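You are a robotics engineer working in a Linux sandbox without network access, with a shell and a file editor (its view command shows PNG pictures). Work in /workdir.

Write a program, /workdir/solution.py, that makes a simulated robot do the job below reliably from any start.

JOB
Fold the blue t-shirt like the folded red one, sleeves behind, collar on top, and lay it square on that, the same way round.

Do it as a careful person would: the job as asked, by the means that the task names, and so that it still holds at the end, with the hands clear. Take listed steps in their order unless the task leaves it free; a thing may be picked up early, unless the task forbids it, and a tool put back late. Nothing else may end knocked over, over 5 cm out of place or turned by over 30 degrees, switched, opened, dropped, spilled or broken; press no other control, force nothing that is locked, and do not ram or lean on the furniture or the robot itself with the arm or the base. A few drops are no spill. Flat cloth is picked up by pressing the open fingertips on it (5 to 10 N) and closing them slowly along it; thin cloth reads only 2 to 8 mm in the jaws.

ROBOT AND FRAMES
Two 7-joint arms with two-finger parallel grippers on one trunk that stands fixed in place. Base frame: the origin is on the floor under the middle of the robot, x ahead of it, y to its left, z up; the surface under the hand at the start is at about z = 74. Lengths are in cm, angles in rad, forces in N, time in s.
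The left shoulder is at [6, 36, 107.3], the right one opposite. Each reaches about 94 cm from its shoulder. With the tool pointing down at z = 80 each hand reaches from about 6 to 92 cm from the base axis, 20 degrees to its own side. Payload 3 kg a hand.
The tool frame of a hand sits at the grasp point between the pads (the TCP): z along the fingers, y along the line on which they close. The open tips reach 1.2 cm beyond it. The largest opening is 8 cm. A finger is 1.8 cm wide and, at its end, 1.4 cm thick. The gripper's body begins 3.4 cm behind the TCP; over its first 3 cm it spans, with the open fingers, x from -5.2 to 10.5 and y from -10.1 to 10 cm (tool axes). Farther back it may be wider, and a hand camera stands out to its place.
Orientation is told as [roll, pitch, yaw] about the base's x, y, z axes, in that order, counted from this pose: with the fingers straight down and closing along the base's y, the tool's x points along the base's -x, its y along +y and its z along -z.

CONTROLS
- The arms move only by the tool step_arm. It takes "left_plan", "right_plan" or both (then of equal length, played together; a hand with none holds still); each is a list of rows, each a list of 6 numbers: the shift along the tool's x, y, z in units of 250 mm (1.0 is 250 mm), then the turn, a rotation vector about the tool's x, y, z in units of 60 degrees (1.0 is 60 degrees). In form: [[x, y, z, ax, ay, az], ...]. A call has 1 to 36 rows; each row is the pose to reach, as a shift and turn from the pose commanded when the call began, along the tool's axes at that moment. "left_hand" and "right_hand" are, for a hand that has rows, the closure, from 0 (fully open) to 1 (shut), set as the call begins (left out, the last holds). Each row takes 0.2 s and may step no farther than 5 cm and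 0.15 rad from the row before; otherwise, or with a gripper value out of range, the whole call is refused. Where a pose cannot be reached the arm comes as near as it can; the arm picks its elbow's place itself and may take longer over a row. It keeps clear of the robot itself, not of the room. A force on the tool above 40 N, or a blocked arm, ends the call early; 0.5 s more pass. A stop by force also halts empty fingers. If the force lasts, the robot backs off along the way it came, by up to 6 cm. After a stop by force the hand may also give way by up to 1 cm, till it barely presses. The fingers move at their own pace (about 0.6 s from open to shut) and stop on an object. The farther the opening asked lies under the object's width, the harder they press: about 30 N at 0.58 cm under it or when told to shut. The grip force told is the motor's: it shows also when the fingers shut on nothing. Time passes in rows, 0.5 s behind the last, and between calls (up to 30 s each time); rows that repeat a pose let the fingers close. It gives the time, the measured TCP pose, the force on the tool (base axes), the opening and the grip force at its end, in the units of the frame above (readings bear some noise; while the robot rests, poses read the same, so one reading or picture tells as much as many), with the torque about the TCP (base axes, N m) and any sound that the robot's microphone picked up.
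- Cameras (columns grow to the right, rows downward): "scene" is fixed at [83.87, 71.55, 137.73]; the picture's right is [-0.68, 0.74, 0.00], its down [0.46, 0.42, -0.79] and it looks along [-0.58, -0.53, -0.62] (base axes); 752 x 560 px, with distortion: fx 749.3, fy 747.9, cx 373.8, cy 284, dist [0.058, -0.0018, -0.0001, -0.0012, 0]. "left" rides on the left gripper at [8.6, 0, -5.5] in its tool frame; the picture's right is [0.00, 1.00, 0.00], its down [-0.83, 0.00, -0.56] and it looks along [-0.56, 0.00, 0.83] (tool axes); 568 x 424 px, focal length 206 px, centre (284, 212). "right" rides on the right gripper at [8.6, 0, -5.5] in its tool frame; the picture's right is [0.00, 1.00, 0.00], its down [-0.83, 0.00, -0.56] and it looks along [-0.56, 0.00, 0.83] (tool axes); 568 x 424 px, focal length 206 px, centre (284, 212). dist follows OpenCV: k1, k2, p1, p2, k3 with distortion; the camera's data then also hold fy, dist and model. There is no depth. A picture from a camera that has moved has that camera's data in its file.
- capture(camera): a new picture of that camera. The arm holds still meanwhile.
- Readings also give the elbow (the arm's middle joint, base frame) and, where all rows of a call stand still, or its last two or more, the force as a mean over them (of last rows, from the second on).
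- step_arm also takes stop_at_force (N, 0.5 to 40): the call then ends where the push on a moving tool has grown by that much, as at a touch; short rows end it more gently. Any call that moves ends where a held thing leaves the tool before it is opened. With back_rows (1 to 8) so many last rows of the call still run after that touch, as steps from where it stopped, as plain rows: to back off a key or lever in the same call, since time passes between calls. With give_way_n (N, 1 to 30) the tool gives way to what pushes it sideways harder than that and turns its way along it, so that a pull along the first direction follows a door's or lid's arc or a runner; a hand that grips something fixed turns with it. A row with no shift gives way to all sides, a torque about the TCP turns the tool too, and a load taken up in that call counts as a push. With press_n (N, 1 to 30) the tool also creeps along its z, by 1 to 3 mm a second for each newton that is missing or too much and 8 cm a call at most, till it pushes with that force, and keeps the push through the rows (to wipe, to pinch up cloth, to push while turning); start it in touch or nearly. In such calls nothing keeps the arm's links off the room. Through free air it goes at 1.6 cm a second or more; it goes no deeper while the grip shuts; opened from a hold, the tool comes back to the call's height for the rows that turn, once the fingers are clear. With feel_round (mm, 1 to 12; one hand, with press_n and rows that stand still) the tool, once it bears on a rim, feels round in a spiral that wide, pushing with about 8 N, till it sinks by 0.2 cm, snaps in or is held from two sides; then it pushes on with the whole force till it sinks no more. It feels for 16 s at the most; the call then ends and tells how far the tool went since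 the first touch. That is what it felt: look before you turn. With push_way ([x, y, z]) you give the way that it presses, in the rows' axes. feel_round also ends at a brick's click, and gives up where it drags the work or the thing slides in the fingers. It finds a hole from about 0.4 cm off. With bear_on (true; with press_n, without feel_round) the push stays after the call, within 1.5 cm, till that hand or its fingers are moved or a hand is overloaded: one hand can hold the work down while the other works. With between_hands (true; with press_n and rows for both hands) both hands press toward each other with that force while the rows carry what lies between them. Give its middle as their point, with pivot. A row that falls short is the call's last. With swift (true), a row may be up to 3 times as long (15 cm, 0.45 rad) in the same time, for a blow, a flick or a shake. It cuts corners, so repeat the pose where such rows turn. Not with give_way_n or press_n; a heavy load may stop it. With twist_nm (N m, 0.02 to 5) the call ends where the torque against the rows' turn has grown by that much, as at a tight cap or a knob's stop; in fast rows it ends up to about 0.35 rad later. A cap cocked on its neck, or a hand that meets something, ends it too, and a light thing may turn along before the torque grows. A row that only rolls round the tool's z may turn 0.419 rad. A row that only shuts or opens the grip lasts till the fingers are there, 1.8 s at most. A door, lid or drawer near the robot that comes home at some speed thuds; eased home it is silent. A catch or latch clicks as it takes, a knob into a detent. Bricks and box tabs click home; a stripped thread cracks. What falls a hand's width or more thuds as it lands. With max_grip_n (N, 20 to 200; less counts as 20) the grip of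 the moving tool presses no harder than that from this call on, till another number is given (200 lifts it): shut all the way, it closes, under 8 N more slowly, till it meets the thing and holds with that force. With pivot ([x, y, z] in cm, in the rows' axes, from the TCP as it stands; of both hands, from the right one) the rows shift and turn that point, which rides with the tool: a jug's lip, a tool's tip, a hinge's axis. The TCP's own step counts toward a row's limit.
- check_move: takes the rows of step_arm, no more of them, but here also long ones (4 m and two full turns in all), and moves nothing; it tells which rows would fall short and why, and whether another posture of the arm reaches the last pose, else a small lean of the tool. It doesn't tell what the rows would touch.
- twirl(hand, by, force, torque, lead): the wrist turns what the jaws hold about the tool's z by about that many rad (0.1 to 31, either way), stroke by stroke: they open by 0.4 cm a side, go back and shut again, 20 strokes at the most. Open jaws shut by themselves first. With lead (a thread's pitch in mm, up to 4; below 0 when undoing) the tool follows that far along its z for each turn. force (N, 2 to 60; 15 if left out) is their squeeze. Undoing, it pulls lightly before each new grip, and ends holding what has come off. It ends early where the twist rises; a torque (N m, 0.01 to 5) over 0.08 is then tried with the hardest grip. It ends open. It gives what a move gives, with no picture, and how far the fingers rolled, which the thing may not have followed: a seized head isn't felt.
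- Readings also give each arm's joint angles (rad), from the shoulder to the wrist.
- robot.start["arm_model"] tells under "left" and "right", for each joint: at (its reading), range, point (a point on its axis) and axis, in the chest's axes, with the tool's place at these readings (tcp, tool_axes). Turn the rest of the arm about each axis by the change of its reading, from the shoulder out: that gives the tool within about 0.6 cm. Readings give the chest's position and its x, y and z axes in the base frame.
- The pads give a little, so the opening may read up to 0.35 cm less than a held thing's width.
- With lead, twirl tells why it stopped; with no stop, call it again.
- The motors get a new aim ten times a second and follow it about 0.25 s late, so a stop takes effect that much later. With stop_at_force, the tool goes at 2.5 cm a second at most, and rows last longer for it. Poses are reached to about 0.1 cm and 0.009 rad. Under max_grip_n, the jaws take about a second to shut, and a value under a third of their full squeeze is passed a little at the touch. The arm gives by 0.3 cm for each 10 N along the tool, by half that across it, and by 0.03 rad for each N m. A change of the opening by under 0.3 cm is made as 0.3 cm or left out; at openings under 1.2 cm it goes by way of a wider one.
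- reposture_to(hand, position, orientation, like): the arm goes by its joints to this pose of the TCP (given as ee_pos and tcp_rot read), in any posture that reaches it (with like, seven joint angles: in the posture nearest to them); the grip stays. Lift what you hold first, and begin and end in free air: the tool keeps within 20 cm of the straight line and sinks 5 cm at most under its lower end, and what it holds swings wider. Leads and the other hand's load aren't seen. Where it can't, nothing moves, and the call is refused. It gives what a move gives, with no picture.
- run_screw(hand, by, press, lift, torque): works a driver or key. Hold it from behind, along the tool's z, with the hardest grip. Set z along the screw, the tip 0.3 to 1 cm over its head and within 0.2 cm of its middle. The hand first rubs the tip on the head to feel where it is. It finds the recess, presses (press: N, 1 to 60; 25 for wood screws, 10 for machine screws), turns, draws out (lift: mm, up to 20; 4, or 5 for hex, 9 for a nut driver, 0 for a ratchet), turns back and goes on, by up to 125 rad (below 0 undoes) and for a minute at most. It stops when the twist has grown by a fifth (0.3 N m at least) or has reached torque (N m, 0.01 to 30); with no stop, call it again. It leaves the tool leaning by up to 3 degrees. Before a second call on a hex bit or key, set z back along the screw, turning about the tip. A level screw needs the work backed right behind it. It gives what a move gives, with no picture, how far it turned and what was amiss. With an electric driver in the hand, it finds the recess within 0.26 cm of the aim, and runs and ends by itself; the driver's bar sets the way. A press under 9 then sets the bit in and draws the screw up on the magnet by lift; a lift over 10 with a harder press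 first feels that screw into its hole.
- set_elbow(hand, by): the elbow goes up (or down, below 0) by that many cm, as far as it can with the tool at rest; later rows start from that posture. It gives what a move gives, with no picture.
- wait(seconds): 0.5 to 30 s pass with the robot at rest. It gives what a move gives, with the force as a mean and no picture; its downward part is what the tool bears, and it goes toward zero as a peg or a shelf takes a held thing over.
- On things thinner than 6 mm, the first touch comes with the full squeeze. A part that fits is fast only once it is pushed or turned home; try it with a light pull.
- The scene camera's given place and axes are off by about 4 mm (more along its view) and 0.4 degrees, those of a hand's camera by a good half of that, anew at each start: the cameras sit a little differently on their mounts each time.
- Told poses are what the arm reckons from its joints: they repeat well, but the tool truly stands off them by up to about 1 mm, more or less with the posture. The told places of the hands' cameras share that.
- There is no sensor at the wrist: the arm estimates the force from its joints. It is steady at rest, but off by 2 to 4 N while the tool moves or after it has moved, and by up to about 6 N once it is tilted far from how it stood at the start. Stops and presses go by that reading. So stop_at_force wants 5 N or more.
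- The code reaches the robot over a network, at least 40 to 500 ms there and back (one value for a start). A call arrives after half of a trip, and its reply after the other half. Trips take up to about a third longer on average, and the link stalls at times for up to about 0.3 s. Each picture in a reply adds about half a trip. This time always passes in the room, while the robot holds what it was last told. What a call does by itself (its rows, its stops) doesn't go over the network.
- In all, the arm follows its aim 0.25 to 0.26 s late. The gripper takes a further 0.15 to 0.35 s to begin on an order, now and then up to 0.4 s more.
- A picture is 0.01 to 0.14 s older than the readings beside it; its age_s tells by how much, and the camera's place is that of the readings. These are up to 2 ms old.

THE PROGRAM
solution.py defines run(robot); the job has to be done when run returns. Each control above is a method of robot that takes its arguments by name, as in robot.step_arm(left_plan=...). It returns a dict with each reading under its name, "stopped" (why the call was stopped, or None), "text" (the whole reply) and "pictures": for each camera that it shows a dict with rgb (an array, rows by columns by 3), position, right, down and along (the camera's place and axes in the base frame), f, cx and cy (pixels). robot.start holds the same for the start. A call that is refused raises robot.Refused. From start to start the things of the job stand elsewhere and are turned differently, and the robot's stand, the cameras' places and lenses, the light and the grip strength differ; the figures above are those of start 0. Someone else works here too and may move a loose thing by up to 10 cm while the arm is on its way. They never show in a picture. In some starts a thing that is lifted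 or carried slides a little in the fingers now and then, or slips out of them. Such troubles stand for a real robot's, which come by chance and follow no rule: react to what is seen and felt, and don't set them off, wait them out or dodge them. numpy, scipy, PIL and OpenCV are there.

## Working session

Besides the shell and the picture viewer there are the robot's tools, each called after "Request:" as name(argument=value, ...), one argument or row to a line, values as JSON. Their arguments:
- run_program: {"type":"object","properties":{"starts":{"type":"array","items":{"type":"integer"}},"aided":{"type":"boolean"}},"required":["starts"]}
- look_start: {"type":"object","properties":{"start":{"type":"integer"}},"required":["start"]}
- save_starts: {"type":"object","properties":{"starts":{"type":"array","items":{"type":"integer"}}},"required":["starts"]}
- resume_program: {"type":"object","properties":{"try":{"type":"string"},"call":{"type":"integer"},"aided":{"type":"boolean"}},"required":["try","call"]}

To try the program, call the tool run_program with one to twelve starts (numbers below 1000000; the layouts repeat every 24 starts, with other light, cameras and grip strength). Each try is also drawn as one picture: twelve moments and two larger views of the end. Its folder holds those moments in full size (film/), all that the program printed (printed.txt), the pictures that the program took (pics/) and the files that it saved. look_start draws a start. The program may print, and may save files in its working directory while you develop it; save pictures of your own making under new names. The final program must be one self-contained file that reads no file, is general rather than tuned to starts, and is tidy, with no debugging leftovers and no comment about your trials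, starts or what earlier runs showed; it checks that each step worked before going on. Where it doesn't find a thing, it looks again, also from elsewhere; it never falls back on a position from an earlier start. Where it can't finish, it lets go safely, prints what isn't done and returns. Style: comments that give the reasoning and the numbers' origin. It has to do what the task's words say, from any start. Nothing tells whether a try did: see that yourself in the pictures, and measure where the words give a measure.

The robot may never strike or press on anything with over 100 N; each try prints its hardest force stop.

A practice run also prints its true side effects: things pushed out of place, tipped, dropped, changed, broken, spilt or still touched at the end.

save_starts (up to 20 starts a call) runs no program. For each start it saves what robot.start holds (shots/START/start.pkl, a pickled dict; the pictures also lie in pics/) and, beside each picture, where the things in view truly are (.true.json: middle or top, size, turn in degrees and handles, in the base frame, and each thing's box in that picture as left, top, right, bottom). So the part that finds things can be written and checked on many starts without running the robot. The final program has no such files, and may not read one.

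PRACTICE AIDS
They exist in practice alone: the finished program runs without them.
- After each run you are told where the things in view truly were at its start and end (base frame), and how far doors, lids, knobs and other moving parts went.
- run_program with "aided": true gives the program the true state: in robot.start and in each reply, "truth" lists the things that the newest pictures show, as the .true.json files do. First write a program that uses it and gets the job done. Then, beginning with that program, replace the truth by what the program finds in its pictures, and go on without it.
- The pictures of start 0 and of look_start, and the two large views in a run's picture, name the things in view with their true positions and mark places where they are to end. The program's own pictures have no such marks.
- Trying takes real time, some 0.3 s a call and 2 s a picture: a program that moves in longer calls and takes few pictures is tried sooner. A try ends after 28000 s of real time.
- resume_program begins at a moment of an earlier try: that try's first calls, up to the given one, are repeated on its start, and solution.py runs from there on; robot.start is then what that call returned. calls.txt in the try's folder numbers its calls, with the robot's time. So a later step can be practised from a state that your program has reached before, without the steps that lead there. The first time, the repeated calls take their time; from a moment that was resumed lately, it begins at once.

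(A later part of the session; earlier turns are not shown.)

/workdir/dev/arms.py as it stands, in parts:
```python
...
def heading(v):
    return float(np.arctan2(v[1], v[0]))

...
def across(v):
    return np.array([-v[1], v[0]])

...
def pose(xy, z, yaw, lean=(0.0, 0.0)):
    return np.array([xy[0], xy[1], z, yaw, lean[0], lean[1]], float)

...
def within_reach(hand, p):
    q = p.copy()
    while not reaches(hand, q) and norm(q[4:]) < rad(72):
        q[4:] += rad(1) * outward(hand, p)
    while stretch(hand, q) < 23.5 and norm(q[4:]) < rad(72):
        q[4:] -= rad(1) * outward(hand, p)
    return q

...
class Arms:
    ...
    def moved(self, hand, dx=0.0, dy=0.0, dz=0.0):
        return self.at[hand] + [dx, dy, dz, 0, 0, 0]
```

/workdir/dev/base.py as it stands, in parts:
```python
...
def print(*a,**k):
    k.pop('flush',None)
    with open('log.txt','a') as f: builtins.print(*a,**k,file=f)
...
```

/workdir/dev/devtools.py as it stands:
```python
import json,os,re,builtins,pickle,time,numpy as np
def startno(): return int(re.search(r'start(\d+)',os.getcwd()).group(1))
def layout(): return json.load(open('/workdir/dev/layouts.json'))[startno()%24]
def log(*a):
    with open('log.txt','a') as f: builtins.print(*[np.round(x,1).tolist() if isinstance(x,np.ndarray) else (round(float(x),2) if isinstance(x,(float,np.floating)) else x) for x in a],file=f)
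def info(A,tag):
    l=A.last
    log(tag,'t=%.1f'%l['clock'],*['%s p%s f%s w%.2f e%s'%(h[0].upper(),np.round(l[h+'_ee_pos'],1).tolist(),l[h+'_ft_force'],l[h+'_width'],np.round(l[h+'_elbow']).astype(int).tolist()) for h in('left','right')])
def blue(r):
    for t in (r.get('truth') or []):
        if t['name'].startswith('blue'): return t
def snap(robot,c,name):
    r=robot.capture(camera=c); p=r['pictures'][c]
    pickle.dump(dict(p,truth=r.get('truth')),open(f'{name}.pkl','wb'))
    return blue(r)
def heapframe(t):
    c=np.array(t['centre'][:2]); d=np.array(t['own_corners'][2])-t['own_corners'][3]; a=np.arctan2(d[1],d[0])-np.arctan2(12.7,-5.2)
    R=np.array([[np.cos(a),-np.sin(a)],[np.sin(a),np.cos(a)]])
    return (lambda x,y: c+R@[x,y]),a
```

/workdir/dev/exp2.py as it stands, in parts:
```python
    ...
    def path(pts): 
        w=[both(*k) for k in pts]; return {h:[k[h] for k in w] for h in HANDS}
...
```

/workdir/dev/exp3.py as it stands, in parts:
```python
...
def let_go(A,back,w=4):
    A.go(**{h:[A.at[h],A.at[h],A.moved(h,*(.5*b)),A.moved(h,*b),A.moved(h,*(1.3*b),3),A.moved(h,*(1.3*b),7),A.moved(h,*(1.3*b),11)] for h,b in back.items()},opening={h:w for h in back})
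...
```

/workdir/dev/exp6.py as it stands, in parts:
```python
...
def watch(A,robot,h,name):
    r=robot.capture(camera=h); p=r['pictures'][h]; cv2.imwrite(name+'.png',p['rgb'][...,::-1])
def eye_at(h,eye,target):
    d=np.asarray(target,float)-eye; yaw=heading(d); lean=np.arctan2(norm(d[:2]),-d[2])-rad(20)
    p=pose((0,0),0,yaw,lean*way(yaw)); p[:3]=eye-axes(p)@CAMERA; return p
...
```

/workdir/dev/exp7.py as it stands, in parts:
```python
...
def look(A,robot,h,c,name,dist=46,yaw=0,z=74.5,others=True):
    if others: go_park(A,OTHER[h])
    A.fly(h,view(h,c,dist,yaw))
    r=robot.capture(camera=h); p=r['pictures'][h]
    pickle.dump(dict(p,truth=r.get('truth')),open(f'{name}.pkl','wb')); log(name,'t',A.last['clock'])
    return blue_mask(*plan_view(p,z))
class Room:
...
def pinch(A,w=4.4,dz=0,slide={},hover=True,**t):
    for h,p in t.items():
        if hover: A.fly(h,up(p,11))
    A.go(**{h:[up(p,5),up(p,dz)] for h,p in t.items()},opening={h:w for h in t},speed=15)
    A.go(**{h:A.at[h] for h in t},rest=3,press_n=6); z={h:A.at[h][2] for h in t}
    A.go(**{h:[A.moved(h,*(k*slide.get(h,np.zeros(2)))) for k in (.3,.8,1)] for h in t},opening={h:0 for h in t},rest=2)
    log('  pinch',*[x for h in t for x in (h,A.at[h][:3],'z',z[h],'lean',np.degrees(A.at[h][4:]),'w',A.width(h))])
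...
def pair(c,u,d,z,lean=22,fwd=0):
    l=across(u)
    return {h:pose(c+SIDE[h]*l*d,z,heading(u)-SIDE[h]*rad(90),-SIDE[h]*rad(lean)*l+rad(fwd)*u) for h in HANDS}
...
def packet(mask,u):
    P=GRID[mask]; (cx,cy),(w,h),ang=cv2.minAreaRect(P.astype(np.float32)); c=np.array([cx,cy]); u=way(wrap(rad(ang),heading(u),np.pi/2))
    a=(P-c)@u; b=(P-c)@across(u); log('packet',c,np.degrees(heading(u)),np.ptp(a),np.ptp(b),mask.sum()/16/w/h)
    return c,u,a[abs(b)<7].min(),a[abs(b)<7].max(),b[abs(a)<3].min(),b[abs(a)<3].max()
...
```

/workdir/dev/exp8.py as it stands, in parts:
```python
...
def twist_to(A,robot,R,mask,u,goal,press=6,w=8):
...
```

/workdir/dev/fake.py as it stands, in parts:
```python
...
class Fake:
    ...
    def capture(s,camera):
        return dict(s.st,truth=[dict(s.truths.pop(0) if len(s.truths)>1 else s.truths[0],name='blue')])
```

```bash
cd /workdir; cat dev/exp7.py; cat dev/exp6.py; cat dev/wsheet.py; cat dev/vis.py; python3 -c "
import json
for i,l in enumerate(json.load(open('dev/layouts.json'))): print(i,l)"
```

```text
from arms import *
from eyes import *
from devtools import *
from exp import view, up, flip
from exp3 import let_go, edge_at, strip
from exp4 import guard, seq
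def park(h): return pose((42,SIDE[h]*36),106,0)
def go_park(A,h):
    if norm(A.at[h][:3]-park(h)[:3])>3: A.fly(h,park(h))
def look(A,robot,h,c,name,dist=46,yaw=0,z=74.5,others=True):
    if others: go_park(A,OTHER[h])
    A.fly(h,view(h,c,dist,yaw))
    r=robot.capture(camera=h); p=r['pictures'][h]
    pickle.dump(dict(p,truth=r.get('truth')),open(f'{name}.pkl','wb')); log(name,'t',A.last['clock'])
    return blue_mask(*plan_view(p,z))
class Room:
    def __init__(self):
        L=layout(); self.edge=L['edge']; self.wall=L['wall']; self.pile=np.array(L['pile'][:2]); self.yaw=rad(L['yaw'])
    def off_pile(self,xy):
        d=abs(turned(np.asarray(xy)[...,:2]-self.pile,-self.yaw))-[12.2,10.2]
        return norm(np.maximum(d,0),axis=-1)
    def clear(self,p,w):
        body=p[:3]+np.vstack([BODY,BODY*[1,.6,1]])@axes(p).T; tips=p[:3]+np.outer([-1,1],axes(p)[:,1])*(w/2+.7)
        return (body[:,2]>np.where(self.off_pile(body)<1,78.5,74.8)).all() and self.off_pile(tips).min()>1.5 and body[:,1].max()<self.wall-1.5
    def place(self):
        best=None
        for a in rad(np.arange(-20,21,4)):
            for y in range(-10,50):
                for gap in (-2,0,1.5,3,5,7):
                    o=np.array([self.edge+gap,y]); P=lambda s,v:o+s*way(a)+v*across(way(a))
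                    ring=o+turned(PATTERN,a+np.pi); far=lambda h,*q:max(norm(P(*k)-SHOULDER[h][:2]) for k in q)
                    reach=max(far('left',(41,14)),far('right',(41,-14)),1+min(far(h,(38,-15),(38,-5)) for h in HANDS))
                    cost=max(reach-76,0)**2+6*max(self.edge+3.5-ring[:,0].min(),0)**2+max(37-o[0],0)**2
                    cost+=5*max(7-self.off_pile(ring).min(),0)**2+5*max(ring[:,1].max()+13-self.wall,0)**2+.01*np.degrees(a)**2+.002*(y-8)**2
                    if best is None or cost<best[0]: best=(cost,o,a,reach,self.off_pile(ring).min(),ring[:,0].min()-self.edge)
        return best
def grasp(R,hand,xy,closing,near=None,tilt=0,w=4,swing=(0,)):
    az=heading(outward(hand,xy))
    for d in swing:
        c=turned(closing,rad(d)); yaw=wrap(heading(c)-np.pi/2,az if near is None else near,np.pi)
        s=np.sign(way(yaw)@outward(hand,xy))
        for t in range(0,46):
            p=pose(xy,TABLE+1.9,yaw,s*rad(t)*way(yaw)+rad(tilt)*c)
            if reaches(hand,p): break
        if reaches(hand,p) and R.clear(up(p,-.4),w): return p
    log('no clear grasp',hand,xy,p); return p
def pinch(A,w=4.4,dz=0,slide={},hover=True,**t):
    for h,p in t.items():
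        if hover: A.fly(h,up(p,11))
    A.go(**{h:[up(p,5),up(p,dz)] for h,p in t.items()},opening={h:w for h in t},speed=15)
    A.go(**{h:A.at[h] for h in t},rest=3,press_n=6); z={h:A.at[h][2] for h in t}
    A.go(**{h:[A.moved(h,*(k*slide.get(h,np.zeros(2)))) for k in (.3,.8,1)] for h in t},opening={h:0 for h in t},rest=2)
    log('  pinch',*[x for h in t for x in (h,A.at[h][:3],'z',z[h],'lean',np.degrees(A.at[h][4:]),'w',A.width(h))])
def hang(A,o,u,s,top,yaws):
    l=across(u); d=max(norm(A.at['left'][:2]-A.at['right'][:2])-3,26)
    A.go(**{h:[up(A.at[h],12),pose(o+s*u+SIDE[h]*l*d/2,top,yaws[h])] for h in HANDS})
    A.go(**{h:A.moved(h,*(7*SIDE[h]*l)) for h in HANDS},stop_at_force=5)
    d=norm(A.at['left'][:2]-A.at['right'][:2])-1.5; log('span',d,A.width('left'),A.width('right'))
    return lambda pts:{h:[pose(o+S*u+SIDE[h]*l*d/2,TABLE+Z,yaws[h]) for S,Z in pts] for h in HANDS}
def to_flat(A,robot,R,v):
    _,o,a,*rest=R.place(); log('place',o,np.degrees(a),*rest); u=way(a); l=across(u); e=R.edge
    H,ha=heapframe(blue(robot.start))
    g=grasp(R,'left',H(0,-10),way(ha+np.pi/2),w=4.4,swing=(0,20,-20,40,-40,60,-60,90))
    go_park(A,'right')
    pinch(A,dz=.8,left=g)
    S=SHOULDER['left'][:2]
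    az=next(z for z in rad(np.arange(-32,20)) if R.off_pile(S+np.outer(np.arange(40,85,2),way(z))).min()>11)
    r0=next(r for r in range(74,55,-1) if norm(S+r*way(az)-SHOULDER['right'][:2])<82 or r<63)
    Q=lambda r,z:pose(S+(r0+r)*way(az),z,g[3]+az+rad(30)-ha)
    A.go(left=[up(A.at['left'],16),Q(0,122)],rest=1)
    A.go(left=[Q(10,121),Q(6,114),Q(-10,98),Q(-26,87),Q(-37,85)],speed=20)
    m=look(A,robot,'right',S+(r0-4)*way(az),'a1',40,None,others=False)
    P=GRID[m]; q=P[np.argmax(norm(P-A.at['left'][:2],axis=1))]; log('tip',q,blue(robot.capture(camera='right'))['own_corners'])
    q=q+2*unit(P[norm(P-q,axis=1)<5].mean(0)-q)
    pinch(A,dz=.5,right=grasp(R,'right',q,way(az),swing=(0,20,-20,40,-40)))
    o1=np.array([max(e,36),o[1]]); u1=way(a*.5)
    path=hang(A,o1,u1,4,TABLE+38,dict(left=rad(-50),right=rad(30)))
    A.go(**path([(3,33),(9,28),(20,18),(32,7),(36,3)]),speed=22)
    let_go(A,{h:u1 for h in HANDS})
    F=fit_pattern(look(A,robot,'left',o1+18*u1,'a2'))
    g={};sl={};yaws={}
    for h in HANDS:
        sg=SIDE[h]*np.sign(F.left[1]); inward=unit(F.up-sg*F.left)
        g[h]=grasp(R,h,F.at(42.5,sg*15.5)+1.3*inward,inward,near=rad(20)*-SIDE[h]); sl[h]=1.5*inward
        yaws[h]=wrap(heading(outward(h,o+41*u+SIDE[h]*14*l)),g[h][3],np.pi)
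    pinch(A,w=4,slide=sl,**g)
    path=hang(A,o,u,0,TABLE+48,yaws)
    A.go(**path([(-4,46),(1,40),(17,25),(34,9),(39.5,5),(41,3.5)]),speed=[22,40][v%2])
    let_go(A,{h:SIDE[h]*l for h in HANDS})
    return look(A,robot,'left',o+20*u,'a3')
def fold_one(A,R,start,inward,w,end,peak,lean):
    h=min(HANDS,key=lambda h:max(74,*[norm(q-SHOULDER[h][:2]) for q in (start,end)])+2*SIDE[h]*inward[1]); go_park(A,OTHER[h])
    g=grasp(R,h,start,inward,w=w,swing=(0,15,-15,30,-30))
    pinch(A,w=w,slide={h:inward*(w/2-.2)},**{h:g}); flip(A,{h:g},{h:end},peak,lean); let_go(A,{h:inward*1.5},w); return h
def folds(A,robot,R,mask):
    F=fit_pattern(mask); log('fit',F.origin,np.degrees(F.angle),F.hit.sum())
    w=3.8
    for sg in (1,-1):
        n='rl'[sg<0]; inward=-sg*F.left
        ring=F.own(outline(mask)[0]); end=ring[(abs(ring[:,1]-sg*10)<2),0].max(); s=end-4
        ve=edge_at(F,mask,s-1,s+.5,sg); f=8.6; held=ve-.8-w/2
        h=fold_one(A,R,F.at(s,sg*(ve-.8)),inward,w,F.at(s+.3,sg*(2*f-held+.6)),1.0,15)
        mask=look(A,robot,h,F.at(22,sg*3),'b1'+n,42,others=False)
        F=Fit(*outline(mask),F.origin,F.angle); log('fit',F.origin,np.degrees(F.angle),F.hit.sum()); inward=-sg*F.left
        s,ds=14,1.8; ve=edge_at(F,mask,s-.5,s+.5,sg); f=9; held=ve-.8-w/2
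        h=fold_one(A,R,F.at(s,sg*(ve-.8)),inward,w,F.at(s-ds,sg*(2*f-held+.8)),.9,25)
        mask=look(A,robot,h,F.at(22,0),'b2'+n,42,others=False)
        if sg>0: F=Fit(*outline(mask),F.origin,F.angle); log('fit',F.origin,np.degrees(F.angle),F.hit.sum())
    return mask
def pair(c,u,d,z,lean=22,fwd=0):
    l=across(u)
    return {h:pose(c+SIDE[h]*l*d,z,heading(u)-SIDE[h]*rad(90),-SIDE[h]*rad(lean)*l+rad(fwd)*u) for h in HANDS}
def half(A,robot,R,mask,v):
    c,u,lo,hi,b=strip(mask,(1,0)); l=across(u); P=GRID[mask]; a=(P-c)@u
    sh=np.mean([a[abs(b-k*6.5)<.9].min() for k in (-1,1)]); log('strip',c,np.degrees(heading(u)),lo,sh,hi,b.min(),b.max())
    w=4.6; d=6.3; fold=lo+22; m=c+u*(sh+w/2-.7)
    for h in sorted(HANDS,key=lambda h:norm(A.at[h][:2]-m)): A.fly(h,pair(m,u,d+9,88)[h])
    A.go(**pair(m,u,d,83),opening={h:w for h in HANDS})
    pinch(A,w=w,slide={h:u*(w/2-.2) for h in HANDS},hover=False,**pair(m,u,d,75.9,fwd=4)); held=sh+w-.9
    pull=np.clip((c+u*(2*fold-held))[0]-70,0,12); c=c-pull*u
    A.go(**pair(c+u*held,u,d+.3,77.8))
    r=fold-held-.9; ws=[pair(c+u*(held+r*(1-np.cos(a)*.7-.3*(1-2*a/np.pi))),u,d+.3,77.8+[.85,.55][v//2%2]*r*np.sin(a)) for a in np.linspace(0,np.pi,8)[1:]]
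    A.go(**seq(ws),speed=18,rest=1); back=u*1.5
    A.go(**{h:[A.at[h],A.at[h],A.moved(h,*(.5*back)),A.moved(h,*(back+SIDE[h]*l),2.5),A.moved(h,*(back+SIDE[h]*l*3),7),A.moved(h,*(back+SIDE[h]*l*9),11)] for h in HANDS},opening={h:w for h in HANDS})
    return look(A,robot,'right',c+u*(fold+11),'c1',32,z=75.5),u
def packet(mask,u):
    P=GRID[mask]; (cx,cy),(w,h),ang=cv2.minAreaRect(P.astype(np.float32)); c=np.array([cx,cy]); u=way(wrap(rad(ang),heading(u),np.pi/2))
    a=(P-c)@u; b=(P-c)@across(u); log('packet',c,np.degrees(heading(u)),np.ptp(a),np.ptp(b),mask.sum()/16/w/h)
    return c,u,a[abs(b)<7].min(),a[abs(b)<7].max(),b[abs(a)<3].min(),b[abs(a)<3].max()
def side_drag(A,robot,R,mask,u,w=5,T=13):
    pu=way(R.yaw); pl=across(pu); h='right'
    c,u,lo,hi,rt,lt=packet(mask,u); l=across(u); mid=c+u*((lo+hi)/2-.5)
    g=grasp(R,h,mid+l*(rt+w/2-.7),l,tilt=10,w=w); pinch(A,w=w,dz=.3,slide={h:l*(w/2-.2)},right=g)
    p=A.at[h]; a=p[:2]+T*l; b=R.pile-.5*pu+pl*((rt-lt)/2+w-1.4+T); k=norm(b-a)/3
    t=np.linspace(0,1,15)[1:,None]; B=[a,a-k*l*.8,b+k*pl*1.3,b]
    P=(1-t)**3*B[0]+3*t*(1-t)**2*B[1]+3*t*t*(1-t)*B[2]+t**3*B[3]; D=(1-t)**2*(B[1]-B[0])+2*t*(1-t)*(B[2]-B[1])+t*t*(B[3]-B[2])
    ws=[]
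    for q,d in zip(P,D):
        xy=q+T*unit(d); left=norm(q-b)
        ws.append(pose(xy,np.interp(left,[0,5,11,30,40],[81,82.5,84,84,80]),p[3]+wrap(heading(d)-heading(-l))))
    A.go(right=ws,speed=14,rest=1); let_go(A,{h:-pl*1.5},w)
    return look(A,robot,'right',R.pile,'d2',34,z=79.7,yaw=R.yaw)
from exp5 import *
def watch(A,robot,h,name):
    r=robot.capture(camera=h); p=r['pictures'][h]; cv2.imwrite(name+'.png',p['rgb'][...,::-1])
def eye_at(h,eye,target):
    d=np.asarray(target,float)-eye; yaw=heading(d); lean=np.arctan2(norm(d[:2]),-d[2])-rad(20)
    p=pose((0,0),0,yaw,lean*way(yaw)); p[:3]=eye-axes(p)@CAMERA; return p
def deep(A,h,edge,inward,z0,w=5,tilt=10,out=.7,near=None):
    g=grasp(h,edge+inward*(w/2-out),inward,near); g[2]=z0+2.2; g[4:]+=rad(tilt)*inward*-1*-1
    # fingers lean inward: the outer finger is the lower one
    g[4:]-=2*rad(tilt)*inward*0
    pinch(A,w=w,dz=0,slide={h:inward*(w/2-.2)},**{h:g})
def side_drag(A,robot,mask,u,lift,w,tilt):
    L=layout(); pa=rad(L['yaw']); pu=way(pa); pc=np.array(L['pile'][:2]); h='right'
    c,u,lo,hi,rt,lt=packet(mask,u); l=across(u); mid=c+u*(lo+hi)/2
    deep(A,h,mid+l*rt,l,74,w=w,tilt=tilt); p=A.at[h]; held=w-.9
    yaw=p[3]+pa-heading(u); Q=lambda b,z:pose(pc+across(pu)*b,z,yaw)
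    A.go(right=[pose(p[:2]-l*2,74+lift*.6,p[3]),Q(16,74+lift)],speed=12); A.fly('left',eye_at('left',np.array([46,10,98.]),[72,-17,78])); watch(A,robot,'left','w0'); info(A,'w0')
    A.go(right=Q(8,74+lift),speed=12); watch(A,robot,'left','w1')
    A.go(right=Q(1,74+lift),speed=12); watch(A,robot,'left','w2')
    A.go(right=[Q(-5,82.5),Q(rt+held-.5,81)],speed=12,rest=1); watch(A,robot,'left','w3'); info(A,'dragged'); let_go(A,{h:-across(pu)*1.5},w)
    watch(A,robot,'left','w4')
    return look(A,robot,'right',pc,'d2',34,z=79.7,yaw=pa)
def side_flip(A,robot,mask,u,w=5,tilt=10,peak=15,speed=22):
    L=layout(); pa=rad(L['yaw']); pu=way(pa); pc=np.array(L['pile'][:2]); h='right'
    c,u,lo,hi,rt,lt=packet(mask,u); l=across(u); mid=c+u*(lo+hi)/2
    deep(A,h,mid+l*lt,-l,74,w=w,tilt=tilt); p=A.at[h]; held=w-.9; r=lt-rt-held; hinge=mid+l*rt
    yaw=p[3]+pa-heading(u); Q=lambda b,z:pose(pc+across(pu)*b,z,yaw)
    arc=[pose(hinge+l*r*np.cos(a),76+peak*np.sin(a),p[3]) for a in rad(np.array([20,45,70,95,120,140]))]
    A.go(right=arc+[Q(14,85),Q(1,84),Q(-4,82.5),Q(rt+held-.5,81)],speed=speed,rest=1); info(A,'dragged'); let_go(A,{h:-across(pu)*1.5},w)
    return look(A,robot,'right',pc,'d2',34,z=79.7,yaw=pa)
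import sys,glob,cv2,numpy as np,subprocess
d=sorted(glob.glob('/workdir/runs/%s_*'%sys.argv[1]))[0]
ims=[cv2.imread(f) for f in sorted(glob.glob(d+'/w*.png'))]
ims=[np.clip(i[20:320,60:508]*(150/np.percentile(i,75)),0,255).astype(np.uint8) for i in ims]
for n in sys.argv[2].split(','):
    subprocess.run(['python3','/workdir/dev/sheet.py',sys.argv[1],n,'cols=1,S=8,half=28,z=%s'%(sys.argv[3] if len(sys.argv)>3 else 79.5)])
    ims.append(cv2.imread('/tmp/a.png')[74:374])
while len(ims)%3: ims.append(np.zeros_like(ims[0]))
cv2.imwrite('/tmp/a.png',np.vstack([np.hstack(ims[i:i+3]) for i in range(0,len(ims),3)]))
import numpy as np, cv2
def project(p, P):
    P=np.asarray(P,float); d=P-np.asarray(p['position'])
    x=d@np.asarray(p['right']); y=d@np.asarray(p['down']); z=d@np.asarray(p['along'])
    zz=np.where(z>1e-3,z,1e-3)
    x=x/zz;y=y/zz
    if 'dist' in p:
        k1,k2,p1,p2,k3=p['dist']; r2=np.minimum(x*x+y*y,4)
        g=1+k1*r2+k2*r2**2+k3*r2**3
        x,y=x*g+2*p1*x*y+p2*(r2+2*x*x), y*g+p1*(r2+2*y*y)+2*p2*x*y
    u=p['f']*x+p['cx']; v=p.get('fy',p['f'])*y+p['cy']
    return np.stack([np.where(z>1e-3,u,-1e4),v],-1)
def ortho(p,z=74.,x0=10,x1=110,y0=-80,y1=90,s=5):
    # picture rows: x from far (top) to near; cols: y from left to right
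    xs=x1-(np.arange(int((x1-x0)*s))+.5)/s; ys=y1-(np.arange(int((y1-y0)*s))+.5)/s
    X,Y=np.meshgrid(xs,ys,indexing='ij')
    uv=project(p,np.stack([X,Y,np.full_like(X,z)],-1)).astype(np.float32)
    return cv2.remap(p['rgb'],uv[...,0],uv[...,1],cv2.INTER_CUBIC)
def grid(im,x0=10,x1=110,y0=-80,y1=90,s=5,step=10):
    im=im.copy()
    for x in range(int(np.ceil(x0/step))*step,int(x1)+1,step):
        r=int((x1-x)*s); cv2.line(im,(0,r),(12,r),(255,255,0),1); cv2.putText(im,str(x),(14,r+4),0,.4,(255,255,0),1)
        for y in range(int(np.ceil(y0/step))*step,int(y1)+1,step):
            cv2.circle(im,(int((y1-y)*s),r),1,(255,255,0),-1)
    for y in range(int(np.ceil(y0/step))*step,int(y1)+1,step):
        c=int((y1-y)*s); cv2.putText(im,str(y),(c-8,12),0,.4,(255,255,0),1)
    return im
0 {'edge': 30, 'wall': 84, 'pile': [63.0, -2.3, 77.1], 'yaw': 27.0, 'blue': [57.7, 33.6, 76.8]}
1 {'edge': 30, 'wall': 64, 'pile': [63.4, -27.6, 77.1], 'yaw': -13.0, 'blue': [60.5, 14.6, 76.8]}
2 {'edge': 30, 'wall': 64, 'pile': [65.1, -17.5, 77.1], 'yaw': -29.0, 'blue': [61.5, 13.4, 76.8]}
3 {'edge': 40, 'wall': 54, 'pile': [58.6, -35.4, 77.1], 'yaw': -19.0, 'blue': [63.0, 0.7, 76.8]}
4 {'edge': 40, 'wall': 54, 'pile': [60.8, -30.1, 77.1], 'yaw': 22.0, 'blue': [68.9, -3.3, 76.8]}
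5 {'edge': 40, 'wall': 59, 'pile': [73.7, -31.2, 77.1], 'yaw': 2.0, 'blue': [69.5, 9.6, 76.8]}
6 {'edge': 30, 'wall': 54, 'pile': [59.9, -25.6, 77.1], 'yaw': -1.0, 'blue': [60.2, 5.6, 76.8]}
7 {'edge': 40, 'wall': 54, 'pile': [65.9, -38.1, 77.1], 'yaw': 2.0, 'blue': [66.7, -0.3, 76.8]}
8 {'edge': 45, 'wall': 69, 'pile': [63.1, -24.1, 77.1], 'yaw': 15.0, 'blue': [68.9, 18.3, 76.8]}
9 {'edge': 40, 'wall': 54, 'pile': [68.3, -34.3, 77.1], 'yaw': 26.0, 'blue': [65.0, 3.7, 76.8]}
10 {'edge': 35, 'wall': 59, 'pile': [53.5, -25.6, 77.1], 'yaw': 27.0, 'blue': [66.2, 1.9, 76.8]}
11 {'edge': 40, 'wall': 54, 'pile': [64.7, -31.8, 77.1], 'yaw': -26.0, 'blue': [64.8, 3.3, 76.8]}
12 {'edge': 40, 'wall': 54, 'pile': [74.7, -28.1, 77.1], 'yaw': -23.0, 'blue': [66.1, -3.4, 76.8]}
13 {'edge': 35, 'wall': 54, 'pile': [57.7, -33.5, 77.1], 'yaw': 31.0, 'blue': [68.0, 6.3, 76.8]}
14 {'edge': 40, 'wall': 54, 'pile': [74.1, -27.8, 77.1], 'yaw': 8.0, 'blue': [63.8, 2.0, 76.8]}
15 {'edge': 35, 'wall': 59, 'pile': [55.9, -23.1, 77.1], 'yaw': 26.0, 'blue': [66.2, 9.2, 76.8]}
16 {'edge': 35, 'wall': 59, 'pile': [61.4, -25.4, 77.1], 'yaw': -1.0, 'blue': [56.6, 3.8, 76.8]}
17 {'edge': 30, 'wall': 54, 'pile': [57.1, -27.9, 77.1], 'yaw': 0.0, 'blue': [56.9, -2.7, 76.8]}
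18 {'edge': 40, 'wall': 54, 'pile': [71.6, -36.1, 77.1], 'yaw': -13.0, 'blue': [68.0, 3.1, 76.8]}
19 {'edge': 30, 'wall': 54, 'pile': [49.9, -36.1, 77.1], 'yaw': 11.0, 'blue': [60.0, -2.8, 76.8]}
20 {'edge': 40, 'wall': 54, 'pile': [74.9, -25.9, 77.1], 'yaw': -4.0, 'blue': [67.3, 4.5, 76.8]}
21 {'edge': 35, 'wall': 59, 'pile': [69.5, -20.1, 77.1], 'yaw': -20.0, 'blue': [64.7, 4.1, 76.8]}
22 {'edge': 35, 'wall': 54, 'pile': [50.1, -32.8, 77.1], 'yaw': 1.0, 'blue': [61.9, -2.4, 76.8]}
23 {'edge': 45, 'wall': 59, 'pile': [78.7, -26.4, 77.1], 'yaw': 3.0, 'blue': [72.4, 11.4, 76.8]}
```

View /workdir/start0/pics/000_scene.png

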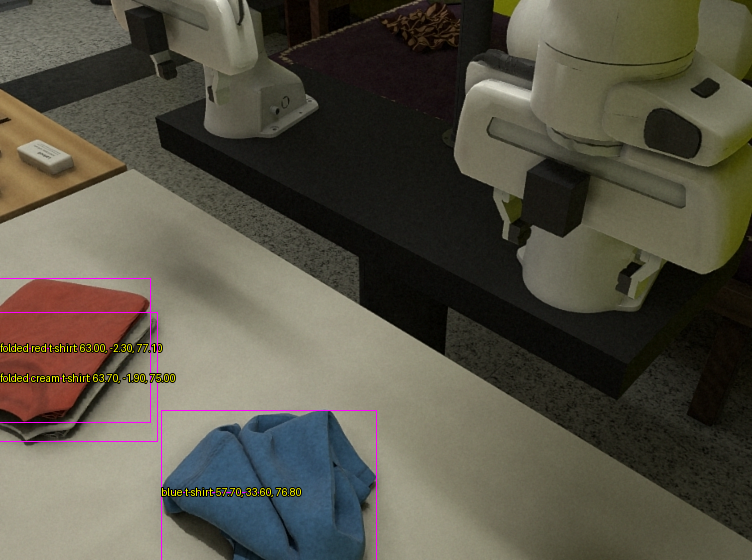

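```bash
cd /workdir; grep -l "packet up" runs/*/log.txt; for r in 012_start6 013_start5 014_start5 021_start5; do echo == $r; ls runs/$r; grep -v "^hover" runs/$r/log.txt | cut -c1-170 | tail -12; done; cat dev/exp5.py | head -60
```

```text
runs/010_start1/log.txt
runs/010_start16/log.txt
runs/010_start5/log.txt
runs/010_start6/log.txt
runs/013_start5/log.txt
== 012_start6
a3.pkl
b1l.pkl
b1r.pkl
b2l.pkl
b2r.pkl
c1.pkl
calls.txt
film
film.png
log.txt
pics
printed.txt
solution.py
    {'name': 'blue t-shirt', 'centre': [57.3, 15.6, 74.8], 'corners': [[36.8, 22.1, 74.5], [36.1, 3.5, 75.2], [77.3, 9.1, 74.2], [75.0, 25.3, 75.3]], 'top_z': 78.4, 'own_
strip [55.4, 15.0] [1.0, 0.1] -20.57 22.24 -9.37 11.96
down t=141.4 L p[35.0, 18.3, 75.6] f[-0.8, -0.1, 5.8] w3.82 e[20, 25, 135] R p[36.5, 6.6, 75.9] f[-1.6, -2.0, 4.5] w3.82 e[27, -23, 129]
closed t=143.0 L p[36.6, 18.4, 75.7] f[-1.7, -0.2, 6.0] w0.18 e[21, 25, 134] R p[38.1, 6.8, 75.9] f[-3.7, 0.8, 4.3] w0.36 e[27, -23, 128]
halved t=147.3 L p[67.4, 22.8, 77.0] f[0.7, -1.1, 0.6] w0.18 e[32, 29, 126] R p[69.0, 10.5, 76.8] f[-0.4, 0.3, -0.1] w0.36 e[35, -21, 114]
c1 t=157.0 L p[42.0, 36.0, 105.9] f[0.4, -0.8, 0.4] w3.77 e[-4, 36, 138] R p[61.2, 15.8, 98.9] f[0.2, -0.6, -0.7] w3.77 e[27, -17, 123]
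    {'name': 'blue t-shirt', 'centre': [61.0, 15.8, 75.3], 'corners': [[50.8, 25.5, 75.7], [53.9, 5.1, 76.5], [74.3, 8.2, 74.4], [72.4, 23.9, 74.6]], 'top_z': 79.3, 'own_
packet [62.5, 17.1] 9.46 22.65 21.21 0.84
down t=162.9 L p[42.0, 36.0, 106.0] f[0.8, -0.9, 0.8] w3.77 e[-4, 36, 138] R p[52.0, 15.4, 75.8] f[0.0, -0.8, 6.1] w4.34 e[26, -14, 121]
closed t=164.4 L p[42.0, 36.0, 105.9] f[0.5, -0.4, 1.1] w3.77 e[-4, 36, 138] R p[53.9, 15.8, 75.7] f[-1.8, -1.9, 4.2] w0.34 e[27, -14, 120]
STOP Stopped("stopped in row 24 (right hand): the force on the tool passed its limit at 40 N (the readings are from after the stop); the commanded pose is now the measure
at stop t=170.7 L p[42.0, 36.0, 105.9] f[-0.3, 0.5, 0.9] w3.77 e[-4, 36, 138] R p[60.4, 31.0, 76.8] f[-0.9, -0.3, -2.7] w0.34 e[26, -10, 107]
== 013_start5
c1.pkl
calls.txt
d1.pkl
d2.pkl
film
film.png
log.txt
pics
printed.txt
solution.py
t0.pkl
t1.pkl
t2.pkl
t3.pkl
closed t=235.8 L p[73.3, 16.8, 76.3] f[-0.1, 2.6, 6.9] w0.59 e[36, 35, 121] R p[76.7, 4.4, 76.6] f[2.4, 2.2, 4.2] w0.19 e[36, -25, 112]
packet up t=239.0 L p[58.6, 12.8, 105.6] f[0.4, -0.9, -0.9] w0.59 e[14, 33, 139] R p[62.3, 0.0, 105.3] f[0.4, 2.0, -0.4] w0.19 e[24, -30, 134]
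over pile t=242.6 L p[83.5, -15.3, 104.8] f[-0.9, 4.0, -0.2] w0.54 e[35, 21, 112] R p[84.2, -28.4, 104.6] f[0.0, 1.1, -0.2] w0.19 e[35, -37, 122]
on pile t=247.6 L p[63.5, -16.0, 80.4] f[-1.1, 2.4, 1.0] w0.53 e[28, 16, 120] R p[64.2, -29.4, 80.2] f[0.0, 1.2, 0.8] w0.19 e[30, -41, 129]
d1 t=257.2 L p[42.0, 36.0, 106.0] f[-1.8, -0.4, -0.7] w4.42 e[-4, 36, 138] R p[76.1, -22.1, 100.8] f[1.0, 0.7, -0.6] w4.40 e[33, -31, 125]
    {'name': 'blue t-shirt', 'centre': [73.4, -22.2, 77.5], 'corners': [[61.7, -14.4, 77.9], [67.7, -32.9, 79.1], [87.3, -33.3, 79.2], [86.3, -14.9, 74.5]], 'top_z': 81.7
packet [73.7, -23.7] 10.3 21.82 22.92 0.79
down t=261.7 L p[42.0, 36.0, 106.0] f[-2.6, -0.6, -0.3] w4.42 e[-4, 36, 138] R p[75.3, -32.7, 80.1] f[2.0, 2.0, 3.8] w4.40 e[34, -34, 123]
closed t=263.3 L p[42.0, 36.0, 106.0] f[-2.5, -0.4, 0.1] w4.42 e[-4, 36, 138] R p[75.0, -30.8, 80.1] f[-0.3, -2.4, 3.0] w0.32 e[34, -34, 124]
dragged t=264.9 L p[42.0, 36.0, 106.0] f[-1.8, -1.0, 0.9] w4.42 e[-4, 36, 138] R p[73.9, -38.4, 80.8] f[0.4, 2.0, -0.6] w0.32 e[34, -36, 125]
d2 t=269.1 L p[42.0, 36.0, 106.0] f[-2.9, 0.0, -0.9] w4.42 e[-4, 36, 138] R p[76.5, -31.1, 100.8] f[1.0, 0.9, -1.0] w4.33 e[32, -34, 126]
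    {'name': 'blue t-shirt', 'centre': [73.4, -25.4, 77.7], 'corners': [[65.4, -33.5, 79.3], [85.8, -40.8, 78.6], [83.9, -15.4, 75.5], [70.7, -10.5, 74.7]], 'top_z': 81.0
== 014_start5
c1.pkl
calls.txt
film
film.png
log.txt
pics
printed.txt
solution.py
c1 t=172.6 L p[42.0, 36.0, 106.0] f[-0.7, 0.2, -1.3] w3.77 e[-4, 36, 138] R p[66.5, 8.0, 99.0] f[-0.8, 0.0, -0.6] w3.79 e[29, -20, 124]
    {'name': 'blue t-shirt', 'centre': [64.5, 8.5, 75.3], 'corners': [[54.9, 17.8, 74.8], [54.9, -0.7, 75.8], [75.8, -0.6, 74.9], [75.7, 17.7, 75.0]], 'top_z': 78.5, 'own
packet [65.6, 7.9] 0.0 22.25 18.75 0.9
STOP Stopped("the arm fell short{'right': array([65.6,  1. , 87.2,  0. ,  0. ,  0.2])}") ['                ~~~~~~~~~~~~~~~~~~~~~~~^', '        ^^^^^^^^^^^^^^^^^^^^^^^^^^^
at stop t=178.1 L p[51.8, -2.6, 101.1] f[-0.6, -0.1, -2.1] w3.77 e[15, 29, 138] R p[66.2, 5.0, 93.9] f[0.9, 2.8, -1.7] w3.79 e[35, -32, 121]
== 021_start5
c1.pkl
calls.txt
d1.pkl
film
film.png
log.txt
pics
printed.txt
solution.py
t0.pkl
w0.png
pressed 76.56
twisted 76.34
t0 t 189.9
cmd -198.0
packet [59.5, 7.4] 169.38 23.11 18.23 0.91
packet [59.5, 7.4] 169.38 23.11 18.23 0.91
  pinch left [68.3, 12.1, 76.0] z 75.99 lean [-12.0, -19.9] w 0.75 right [66.0, -0.4, 76.0] z 75.97 lean [-3.6, 22.9] w 0.65
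[(-8.25, 23.5, 35), (1.75, 23.5, 35), (1.5, 17, 35), (0.75, 12.5, 33), (-2, 9, 28), (-4.5, 6.5, 25), (-6.5, 4.5, 22), (-8, 3, 18)]
over t=209.3 L p[65.2, -24.7, 101.6] f[-0.6, -2.5, -0.5] w0.68 e[23, 14, 124] R p[65.7, -38.4, 101.2] f[0.0, 1.6, 0.5] w0.63 e[17, -37, 138]
laid t=211.8 L p[65.4, -24.6, 81.2] f[0.5, -1.1, 2.1] w0.68 e[29, 14, 113] R p[65.9, -38.3, 80.9] f[2.3, 1.6, 4.5] w0.65 e[29, -40, 130]
d1 t 222.6
packet [72.9, -31.3] 1.43 20.47 19.04 0.92
from exp4 import *
def twist_to(A,robot,mask,u,goal,press=6,w=8):
    h='right'
    for k in range(4):
        c,u,lo,hi,_,_=packet(mask,u); need=wrap(goal-heading(u))
        if abs(need)<rad(8): break
        if need>rad(150): need-=2*np.pi
        cmd=np.clip(need*1.1,-rad(100),rad(100)); az=heading(outward(h,c))
        p=pose(c,79.5,az+rad(45)-cmd/2); A.fly(h,up(p,8)); A.go(right=p,opening={h:w})
        A.go(right=A.at[h],rest=8,press_n=press); info(A,'pressed'); p=A.at[h]
        A.go(right=p+[0,0,0,cmd,0,0],press_n=press); info(A,'twisted')
        A.go(right=A.moved(h,dz=10))
        mask=look(A,robot,'right',c,'t%d'%k,32,z=75.5); u=turned(u,cmd*.8); log('cmd',np.degrees(cmd))
    return mask,u
def pinch2(A,c,u,d,w,slide):
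    order=sorted(HANDS,key=lambda h:norm(A.at[h][:2]-c))
    for h in order: A.fly(h,pair(c,u,d+9,88)[h])
    A.go(**pair(c,u,d,83),opening={h:w for h in HANDS})
    pinch(A,w=w,slide={h:slide for h in HANDS},hover=False,**pair(c,u,d,75.9))
import exp4; exp4.pinch2=pinch2
```

```bash
cd /workdir; cat > dev/exp9.py <<'E'
from exp8 import *
def one_hand(A,robot,R,mask,u,w=6):
    pu=way(R.yaw); pl=across(pu); h='right'
    c,u,lo,hi,rt,lt=packet(mask,u); c=c+across(u)*(rt+lt)/2; m=c+u*(lo+w/2-.7)
    g=pose(m,76.3,heading(u)+rad(90),rad(8)*u)
    pinch(A,w=w,slide={h:u*(w/2-.2)},right=g); o=c+u*(lo+w-.9); yaw=g[3]
    A.go(right=[pose(o+u*a,z,yaw) for a,z in ((1,82),(4,90),(7,97),(7,103))],speed=16)
    A.fly('left',eye_at('left',np.array([42,30,104.]),[64,8,88])); watch(A,robot,'left','w0')
    Q=lambda a,z,fwd=0:pose(R.pile+pu*a,78.2+z,R.yaw-rad(90),rad(fwd)*pu)
    A.go(right=Q(8,25),speed=16,rest=3)
    A.fly('left',eye_at('left',np.array([56,-3,100.]),[80,-31,88])); watch(A,robot,'left','w1')
    A.go(right=[Q(8,20),Q(5,17.5),Q(0,14,5),Q(-5,8.5,12),Q(-7.5,4.5,16),Q(-8.5,3,18)],speed=14,rest=1); watch(A,robot,'left','w2')
    let_go(A,{h:-pu*1.5},4.6)
    m=look(A,robot,'right',R.pile,'d1',32,z=79.5,yaw=R.yaw); packet(m,pu)
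    return m,pu
def slide(A,robot,R,m,u,d,press,name,at=0,turn=0):
    h='right'; c,u,lo,hi,_,_=packet(m,u); c=c+at*u
    p=pose(c,84,heading(u)); A.fly(h,up(p,8)); A.go(right=[p,up(p,-2)],opening={h:8},speed=10)
    A.go(right=A.at[h],rest=8,press_n=press); p=A.at[h]; log('pressed',p[2])
    A.go(right=p+[*d,0,turn,0,0],press_n=press,speed=5); info(A,'slid')
    A.go(right=A.moved(h,dz=10))
    m=look(A,robot,'right',R.pile,name,32,z=79.5,yaw=R.yaw); packet(m,u)
    log([ (t['name'],t.get('centre'),t.get('yaw_deg',t.get('turn'))) for t in robot.capture(camera='right')['truth']])
    return m
E
cat > solution.py <<'E'
import sys; sys.path.insert(0,'/workdir/dev')
from exp9 import *
@guard
def run(A,robot):
    R=Room()
    m=look(A,robot,'right',(66,8),'c1',32,z=75.5)
    m,u=one_hand(A,robot,R,m,np.array([1.,0]))
    m=slide(A,robot,R,m,u,(0,3),5,'d2')
    m=slide(A,robot,R,m,u,(3,0),5,'d3')
E
```

```text
(no output)
```

Request:
resume_program(
  try="011_start5",
  call=82,
  aided=true,
)

```text
start 5: the program ran to its end; ended at 226 s after 34 calls; force stops 0; side effects: none; picture: runs/022_start5/film.png
truly, at the start (base frame, cm): blue t-shirt middle [69.5, 9.6, 76.8], its own corners (two of the hem, then the upper outer ends) [[65.8, 6.0, 74.2], [67.0, 12.0, 74.2], [62.9, 13.4, 75.0], [72.0, 3.1, 74.1]], the middle of its top edge [75.0, 12.4, 75.5], 20% lying open; folded red t-shirt middle [73.7, -31.2, 77.1], turned -88.0 degrees; folded cream t-shirt middle [74.7, -30.7, 75.0], turned -90.0 degrees
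truly, at the end (base frame, cm): blue t-shirt middle [71.6, -29.9, 79.6], its own corners (two of the hem, then the upper outer ends) [[76.4, -22.9, 78.9], [76.7, -38.1, 79.4], [76.3, -36.3, 79.1], [71.0, -26.2, 79.0]], the middle of its top edge [79.7, -30.3, 78.3], 28% lying open; folded red t-shirt middle [73.7, -31.2, 77.1], turned -88.0 degrees; folded cream t-shirt middle [74.7, -30.7, 75.0], turned -90.0 degrees
```

```bash
cd /workdir; cut -c1-250 runs/022_start5/log.txt; python3 dev/wsheet.py 022 d1,d2,d3
```

```text
c1 t 172.6
packet [65.6, 7.9] 0.0 22.25 18.75 0.9
  pinch right [59.6, 8.1, 75.9] z 75.88 lean [8.0, -0.0] w 1.12
d1 t 205.0
packet [72.4, -30.9] 4.4 23.16 19.67 0.79
packet [72.4, -30.9] 4.4 23.16 19.67 0.79
pressed 80.74
slid t=212.2 L p[42.0, 35.9, 106.0] f[-0.1, 0.3, 0.4] w3.77 e[-4, 36, 138] R p[72.4, -28.0, 80.5] f[0.5, -1.3, 1.2] w7.99 e[33, -33, 125]
d2 t 215.3
packet [72.5, -30.6] 4.64 22.84 19.71 0.81
[('blue t-shirt', [70.5, -30.0, 79.7], None), ('folded red t-shirt', [73.7, -31.2, 77.1], None), ('folded cream t-shirt', [74.7, -30.7, 75.0], None)]
packet [72.5, -30.6] 4.64 22.84 19.71 0.81
pressed 80.69
slid t=222.6 L p[42.0, 36.0, 106.0] f[-0.7, -0.7, -1.2] w3.77 e[-4, 36, 138] R p[75.5, -30.6, 80.4] f[0.0, 1.4, 0.1] w7.99 e[34, -34, 123]
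d3 t 225.4
packet [72.9, -30.9] -0.0 23.75 19.25 0.83
[('blue t-shirt', [71.6, -29.9, 79.6], None), ('folded red t-shirt', [73.7, -31.2, 77.1], None), ('folded cream t-shirt', [74.7, -30.7, 75.0], None)]
```

View /tmp/a.png

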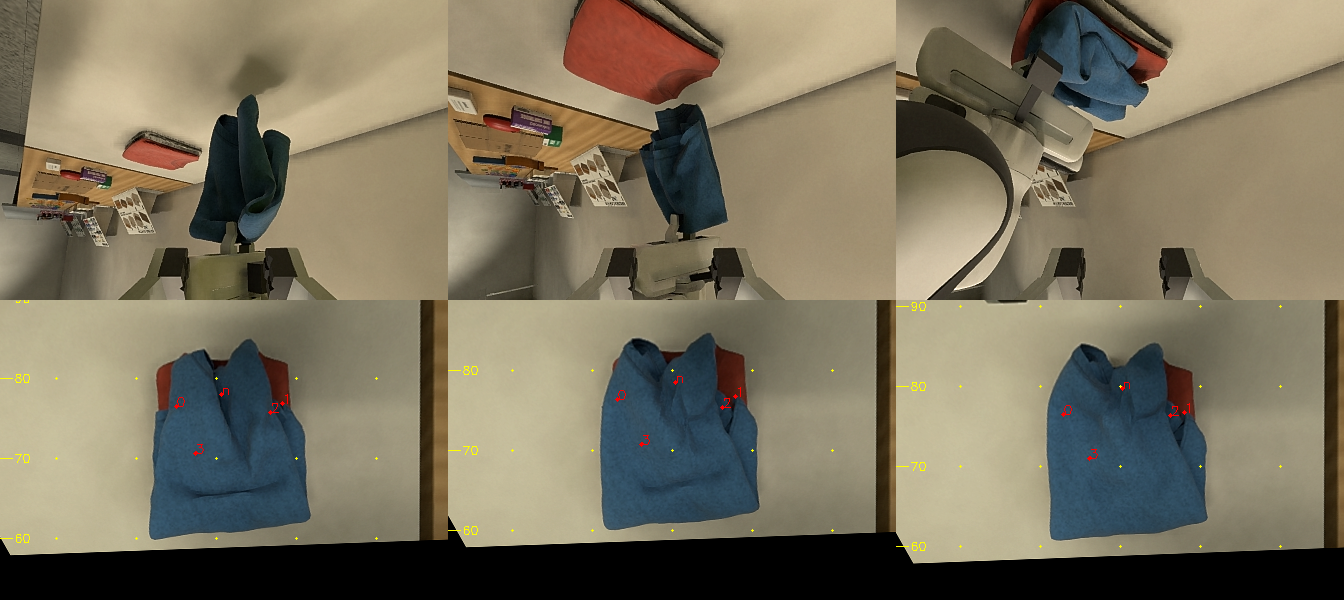

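```bash
cd /workdir; cat >> dev/exp9.py <<'E'
def leave(A,u,back,w):
    l=across(u)
    A.go(**{h:[A.at[h],A.at[h],A.moved(h,*(.5*back)),A.moved(h,*back,.5),A.moved(h,*(1.3*back+SIDE[h]*l),3),A.moved(h,*(1.3*back+SIDE[h]*l*3),7),A.moved(h,*(1.3*back+SIDE[h]*l*9),11)] for h in HANDS},opening={h:w for h in HANDS})
def lay_on(A,robot,R,mask,u,w=4.6,d=6.6,swing=11):
    pu=way(R.yaw); pl=across(pu)
    c,u,lo,hi,rt,lt=packet(mask,u); f=-u; l=across(f); c=c+across(u)*(rt+lt)/2; m=c+u*(lo+w/2-.7)
    for h in sorted(HANDS,key=lambda h:norm(A.at[h][:2]-m)): A.fly(h,pair(m,f,d+9,88)[h])
    A.go(**pair(m,f,d,83,fwd=-8),opening={h:w for h in HANDS})
    pinch(A,w=w,slide={h:u*(w/2-.2) for h in HANDS},hover=False,**pair(m,f,d,76.4,fwd=-8)); o=c+u*(lo+w-.9)
    A.go(**seq([pair(o+u*a,f,d+.3,z) for a,z in ((1,82),(4,90),(7,97),(7,102))]),speed=16)
    Q=lambda a,z,fwd=0:pair(R.pile+pu*a,pu,d+.3,78.2+z,fwd=fwd)
    def lim(a,z,fwd):
        while not can(Q(a,z,fwd)): a-=.25
        return a
    top=lim(10,20,35); pts=[(top-swing,24,35),(top,24,35),(top,22,35),(min(2,top-1),13,33),(-3,8,28),(-5.5,5.5,24),(-7.2,3.8,20),(-8,3,18)]
    pts=[(lim(*k),*k[1:]) for k in pts]; log(pts)
    ws=[{h:within_reach(h,p) for h,p in Q(*k).items()} for k in pts]
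    for h in HANDS: ws[0][h][3:]=ws[1][h][3:]
    A.go(**ws[0],speed=16,rest=5); info(A,'over')
    A.go(**seq(ws[1:]),speed=74,rest=1); info(A,'laid'); leave(A,pu,-pu*3,w)
    m=look(A,robot,'right',R.pile,'d1',32,z=79.5,yaw=R.yaw); packet(m,pu)
    A.fly('right',eye_at('right',np.array([*(R.pile-22*pu-14*pl),92]),[*R.pile,78])); watch(A,robot,'right','w0')
    return m,pu
E
cat > solution.py <<'E'
import sys; sys.path.insert(0,'/workdir/dev')
from exp9 import *
@guard
def run(A,robot):
    R=Room()
    m=look(A,robot,'right',(66,8),'c1',32,z=75.5)
    m,u=twist_to(A,robot,R,m,np.array([1.,0]),np.pi)
    m,u=lay_on(A,robot,R,m,u)
    m=slide(A,robot,R,m,u,(3,0),3,'d2',at=1)
    A.fly('right',eye_at('right',np.array([*(R.pile-[22,14]),92]),[*R.pile,78])); watch(A,robot,'right','w1')
E
```

```text
(no output)
```

Request:
resume_program(
  try="011_start5",
  call=82,
  aided=true,
)

```text
start 5: the program ran to its end; ended at 242 s after 34 calls; force stops 0; side effects: none; picture: runs/023_start5/film.png
truly, at the start (base frame, cm): blue t-shirt middle [69.5, 9.6, 76.8], its own corners (two of the hem, then the upper outer ends) [[65.8, 6.0, 74.2], [67.0, 12.0, 74.2], [62.9, 13.4, 75.0], [72.0, 3.1, 74.1]], the middle of its top edge [75.0, 12.4, 75.5], 20% lying open; folded red t-shirt middle [73.7, -31.2, 77.1], turned -88.0 degrees; folded cream t-shirt middle [74.7, -30.7, 75.0], turned -90.0 degrees
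truly, at the end (base frame, cm): blue t-shirt middle [72.0, -30.9, 79.9], its own corners (two of the hem, then the upper outer ends) [[76.4, -24.5, 78.3], [75.0, -36.8, 78.3], [76.6, -34.8, 78.9], [73.4, -28.2, 78.8]], the middle of its top edge [81.6, -29.1, 78.3], 25% lying open; folded red t-shirt middle [73.7, -31.2, 77.1], turned -88.0 degrees; folded cream t-shirt middle [74.7, -30.7, 75.0], turned -90.0 degrees
```

```bash
cd /workdir; cut -c1-250 runs/023_start5/log.txt; python3 dev/wsheet.py 023 t0,d1,d2
```

```text
c1 t 172.6
packet [65.6, 7.9] 0.0 22.25 18.75 0.9
pressed 76.58
twisted 76.31
t0 t 189.9
cmd -198.0
packet [59.5, 7.4] 169.8 23.11 18.25 0.91
packet [59.5, 7.4] 169.8 23.11 18.25 0.91
  pinch left [68.3, 12.1, 76.0] z 76.01 lean [-11.8, -20.1] w 0.75 right [66.0, -0.4, 76.0] z 75.96 lean [-3.6, 22.9] w 0.65
[(-9.25, 24, 35), (1.75, 24, 35), (1.75, 22, 35), (0.75, 13, 33), (-3, 8, 28), (-5.5, 5.5, 24), (-7.2, 3.8, 20), (-8, 3, 18)]
over t=210.0 L p[64.2, -24.7, 102.1] f[-2.6, -0.2, -1.1] w0.68 e[22, 14, 125] R p[64.8, -38.3, 101.7] f[-0.3, 2.8, -0.1] w0.61 e[16, -37, 138]
laid t=212.5 L p[65.4, -24.7, 81.2] f[-0.2, -2.0, 1.8] w0.70 e[30, 14, 113] R p[66.0, -38.3, 81.0] f[2.3, 2.5, 5.2] w0.65 e[29, -39, 130]
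d1 t 223.1
packet [71.9, -30.7] 2.6 21.25 18.89 0.9
packet [71.9, -30.7] 2.6 21.25 18.89 0.9
pressed 81.09
slid t=235.5 L p[42.0, 36.0, 106.0] f[-2.0, 0.5, 0.4] w4.59 e[-4, 36, 138] R p[75.9, -30.7, 80.7] f[-0.1, 1.2, -0.4] w8.01 e[35, -34, 123]
d2 t 238.3
packet [72.8, -30.6] 3.9 21.21 19.43 0.87
[('blue t-shirt', [72.0, -30.9, 79.9], None), ('folded red t-shirt', [73.7, -31.2, 77.1], None), ('folded cream t-shirt', [74.7, -30.7, 75.0], None)]
```

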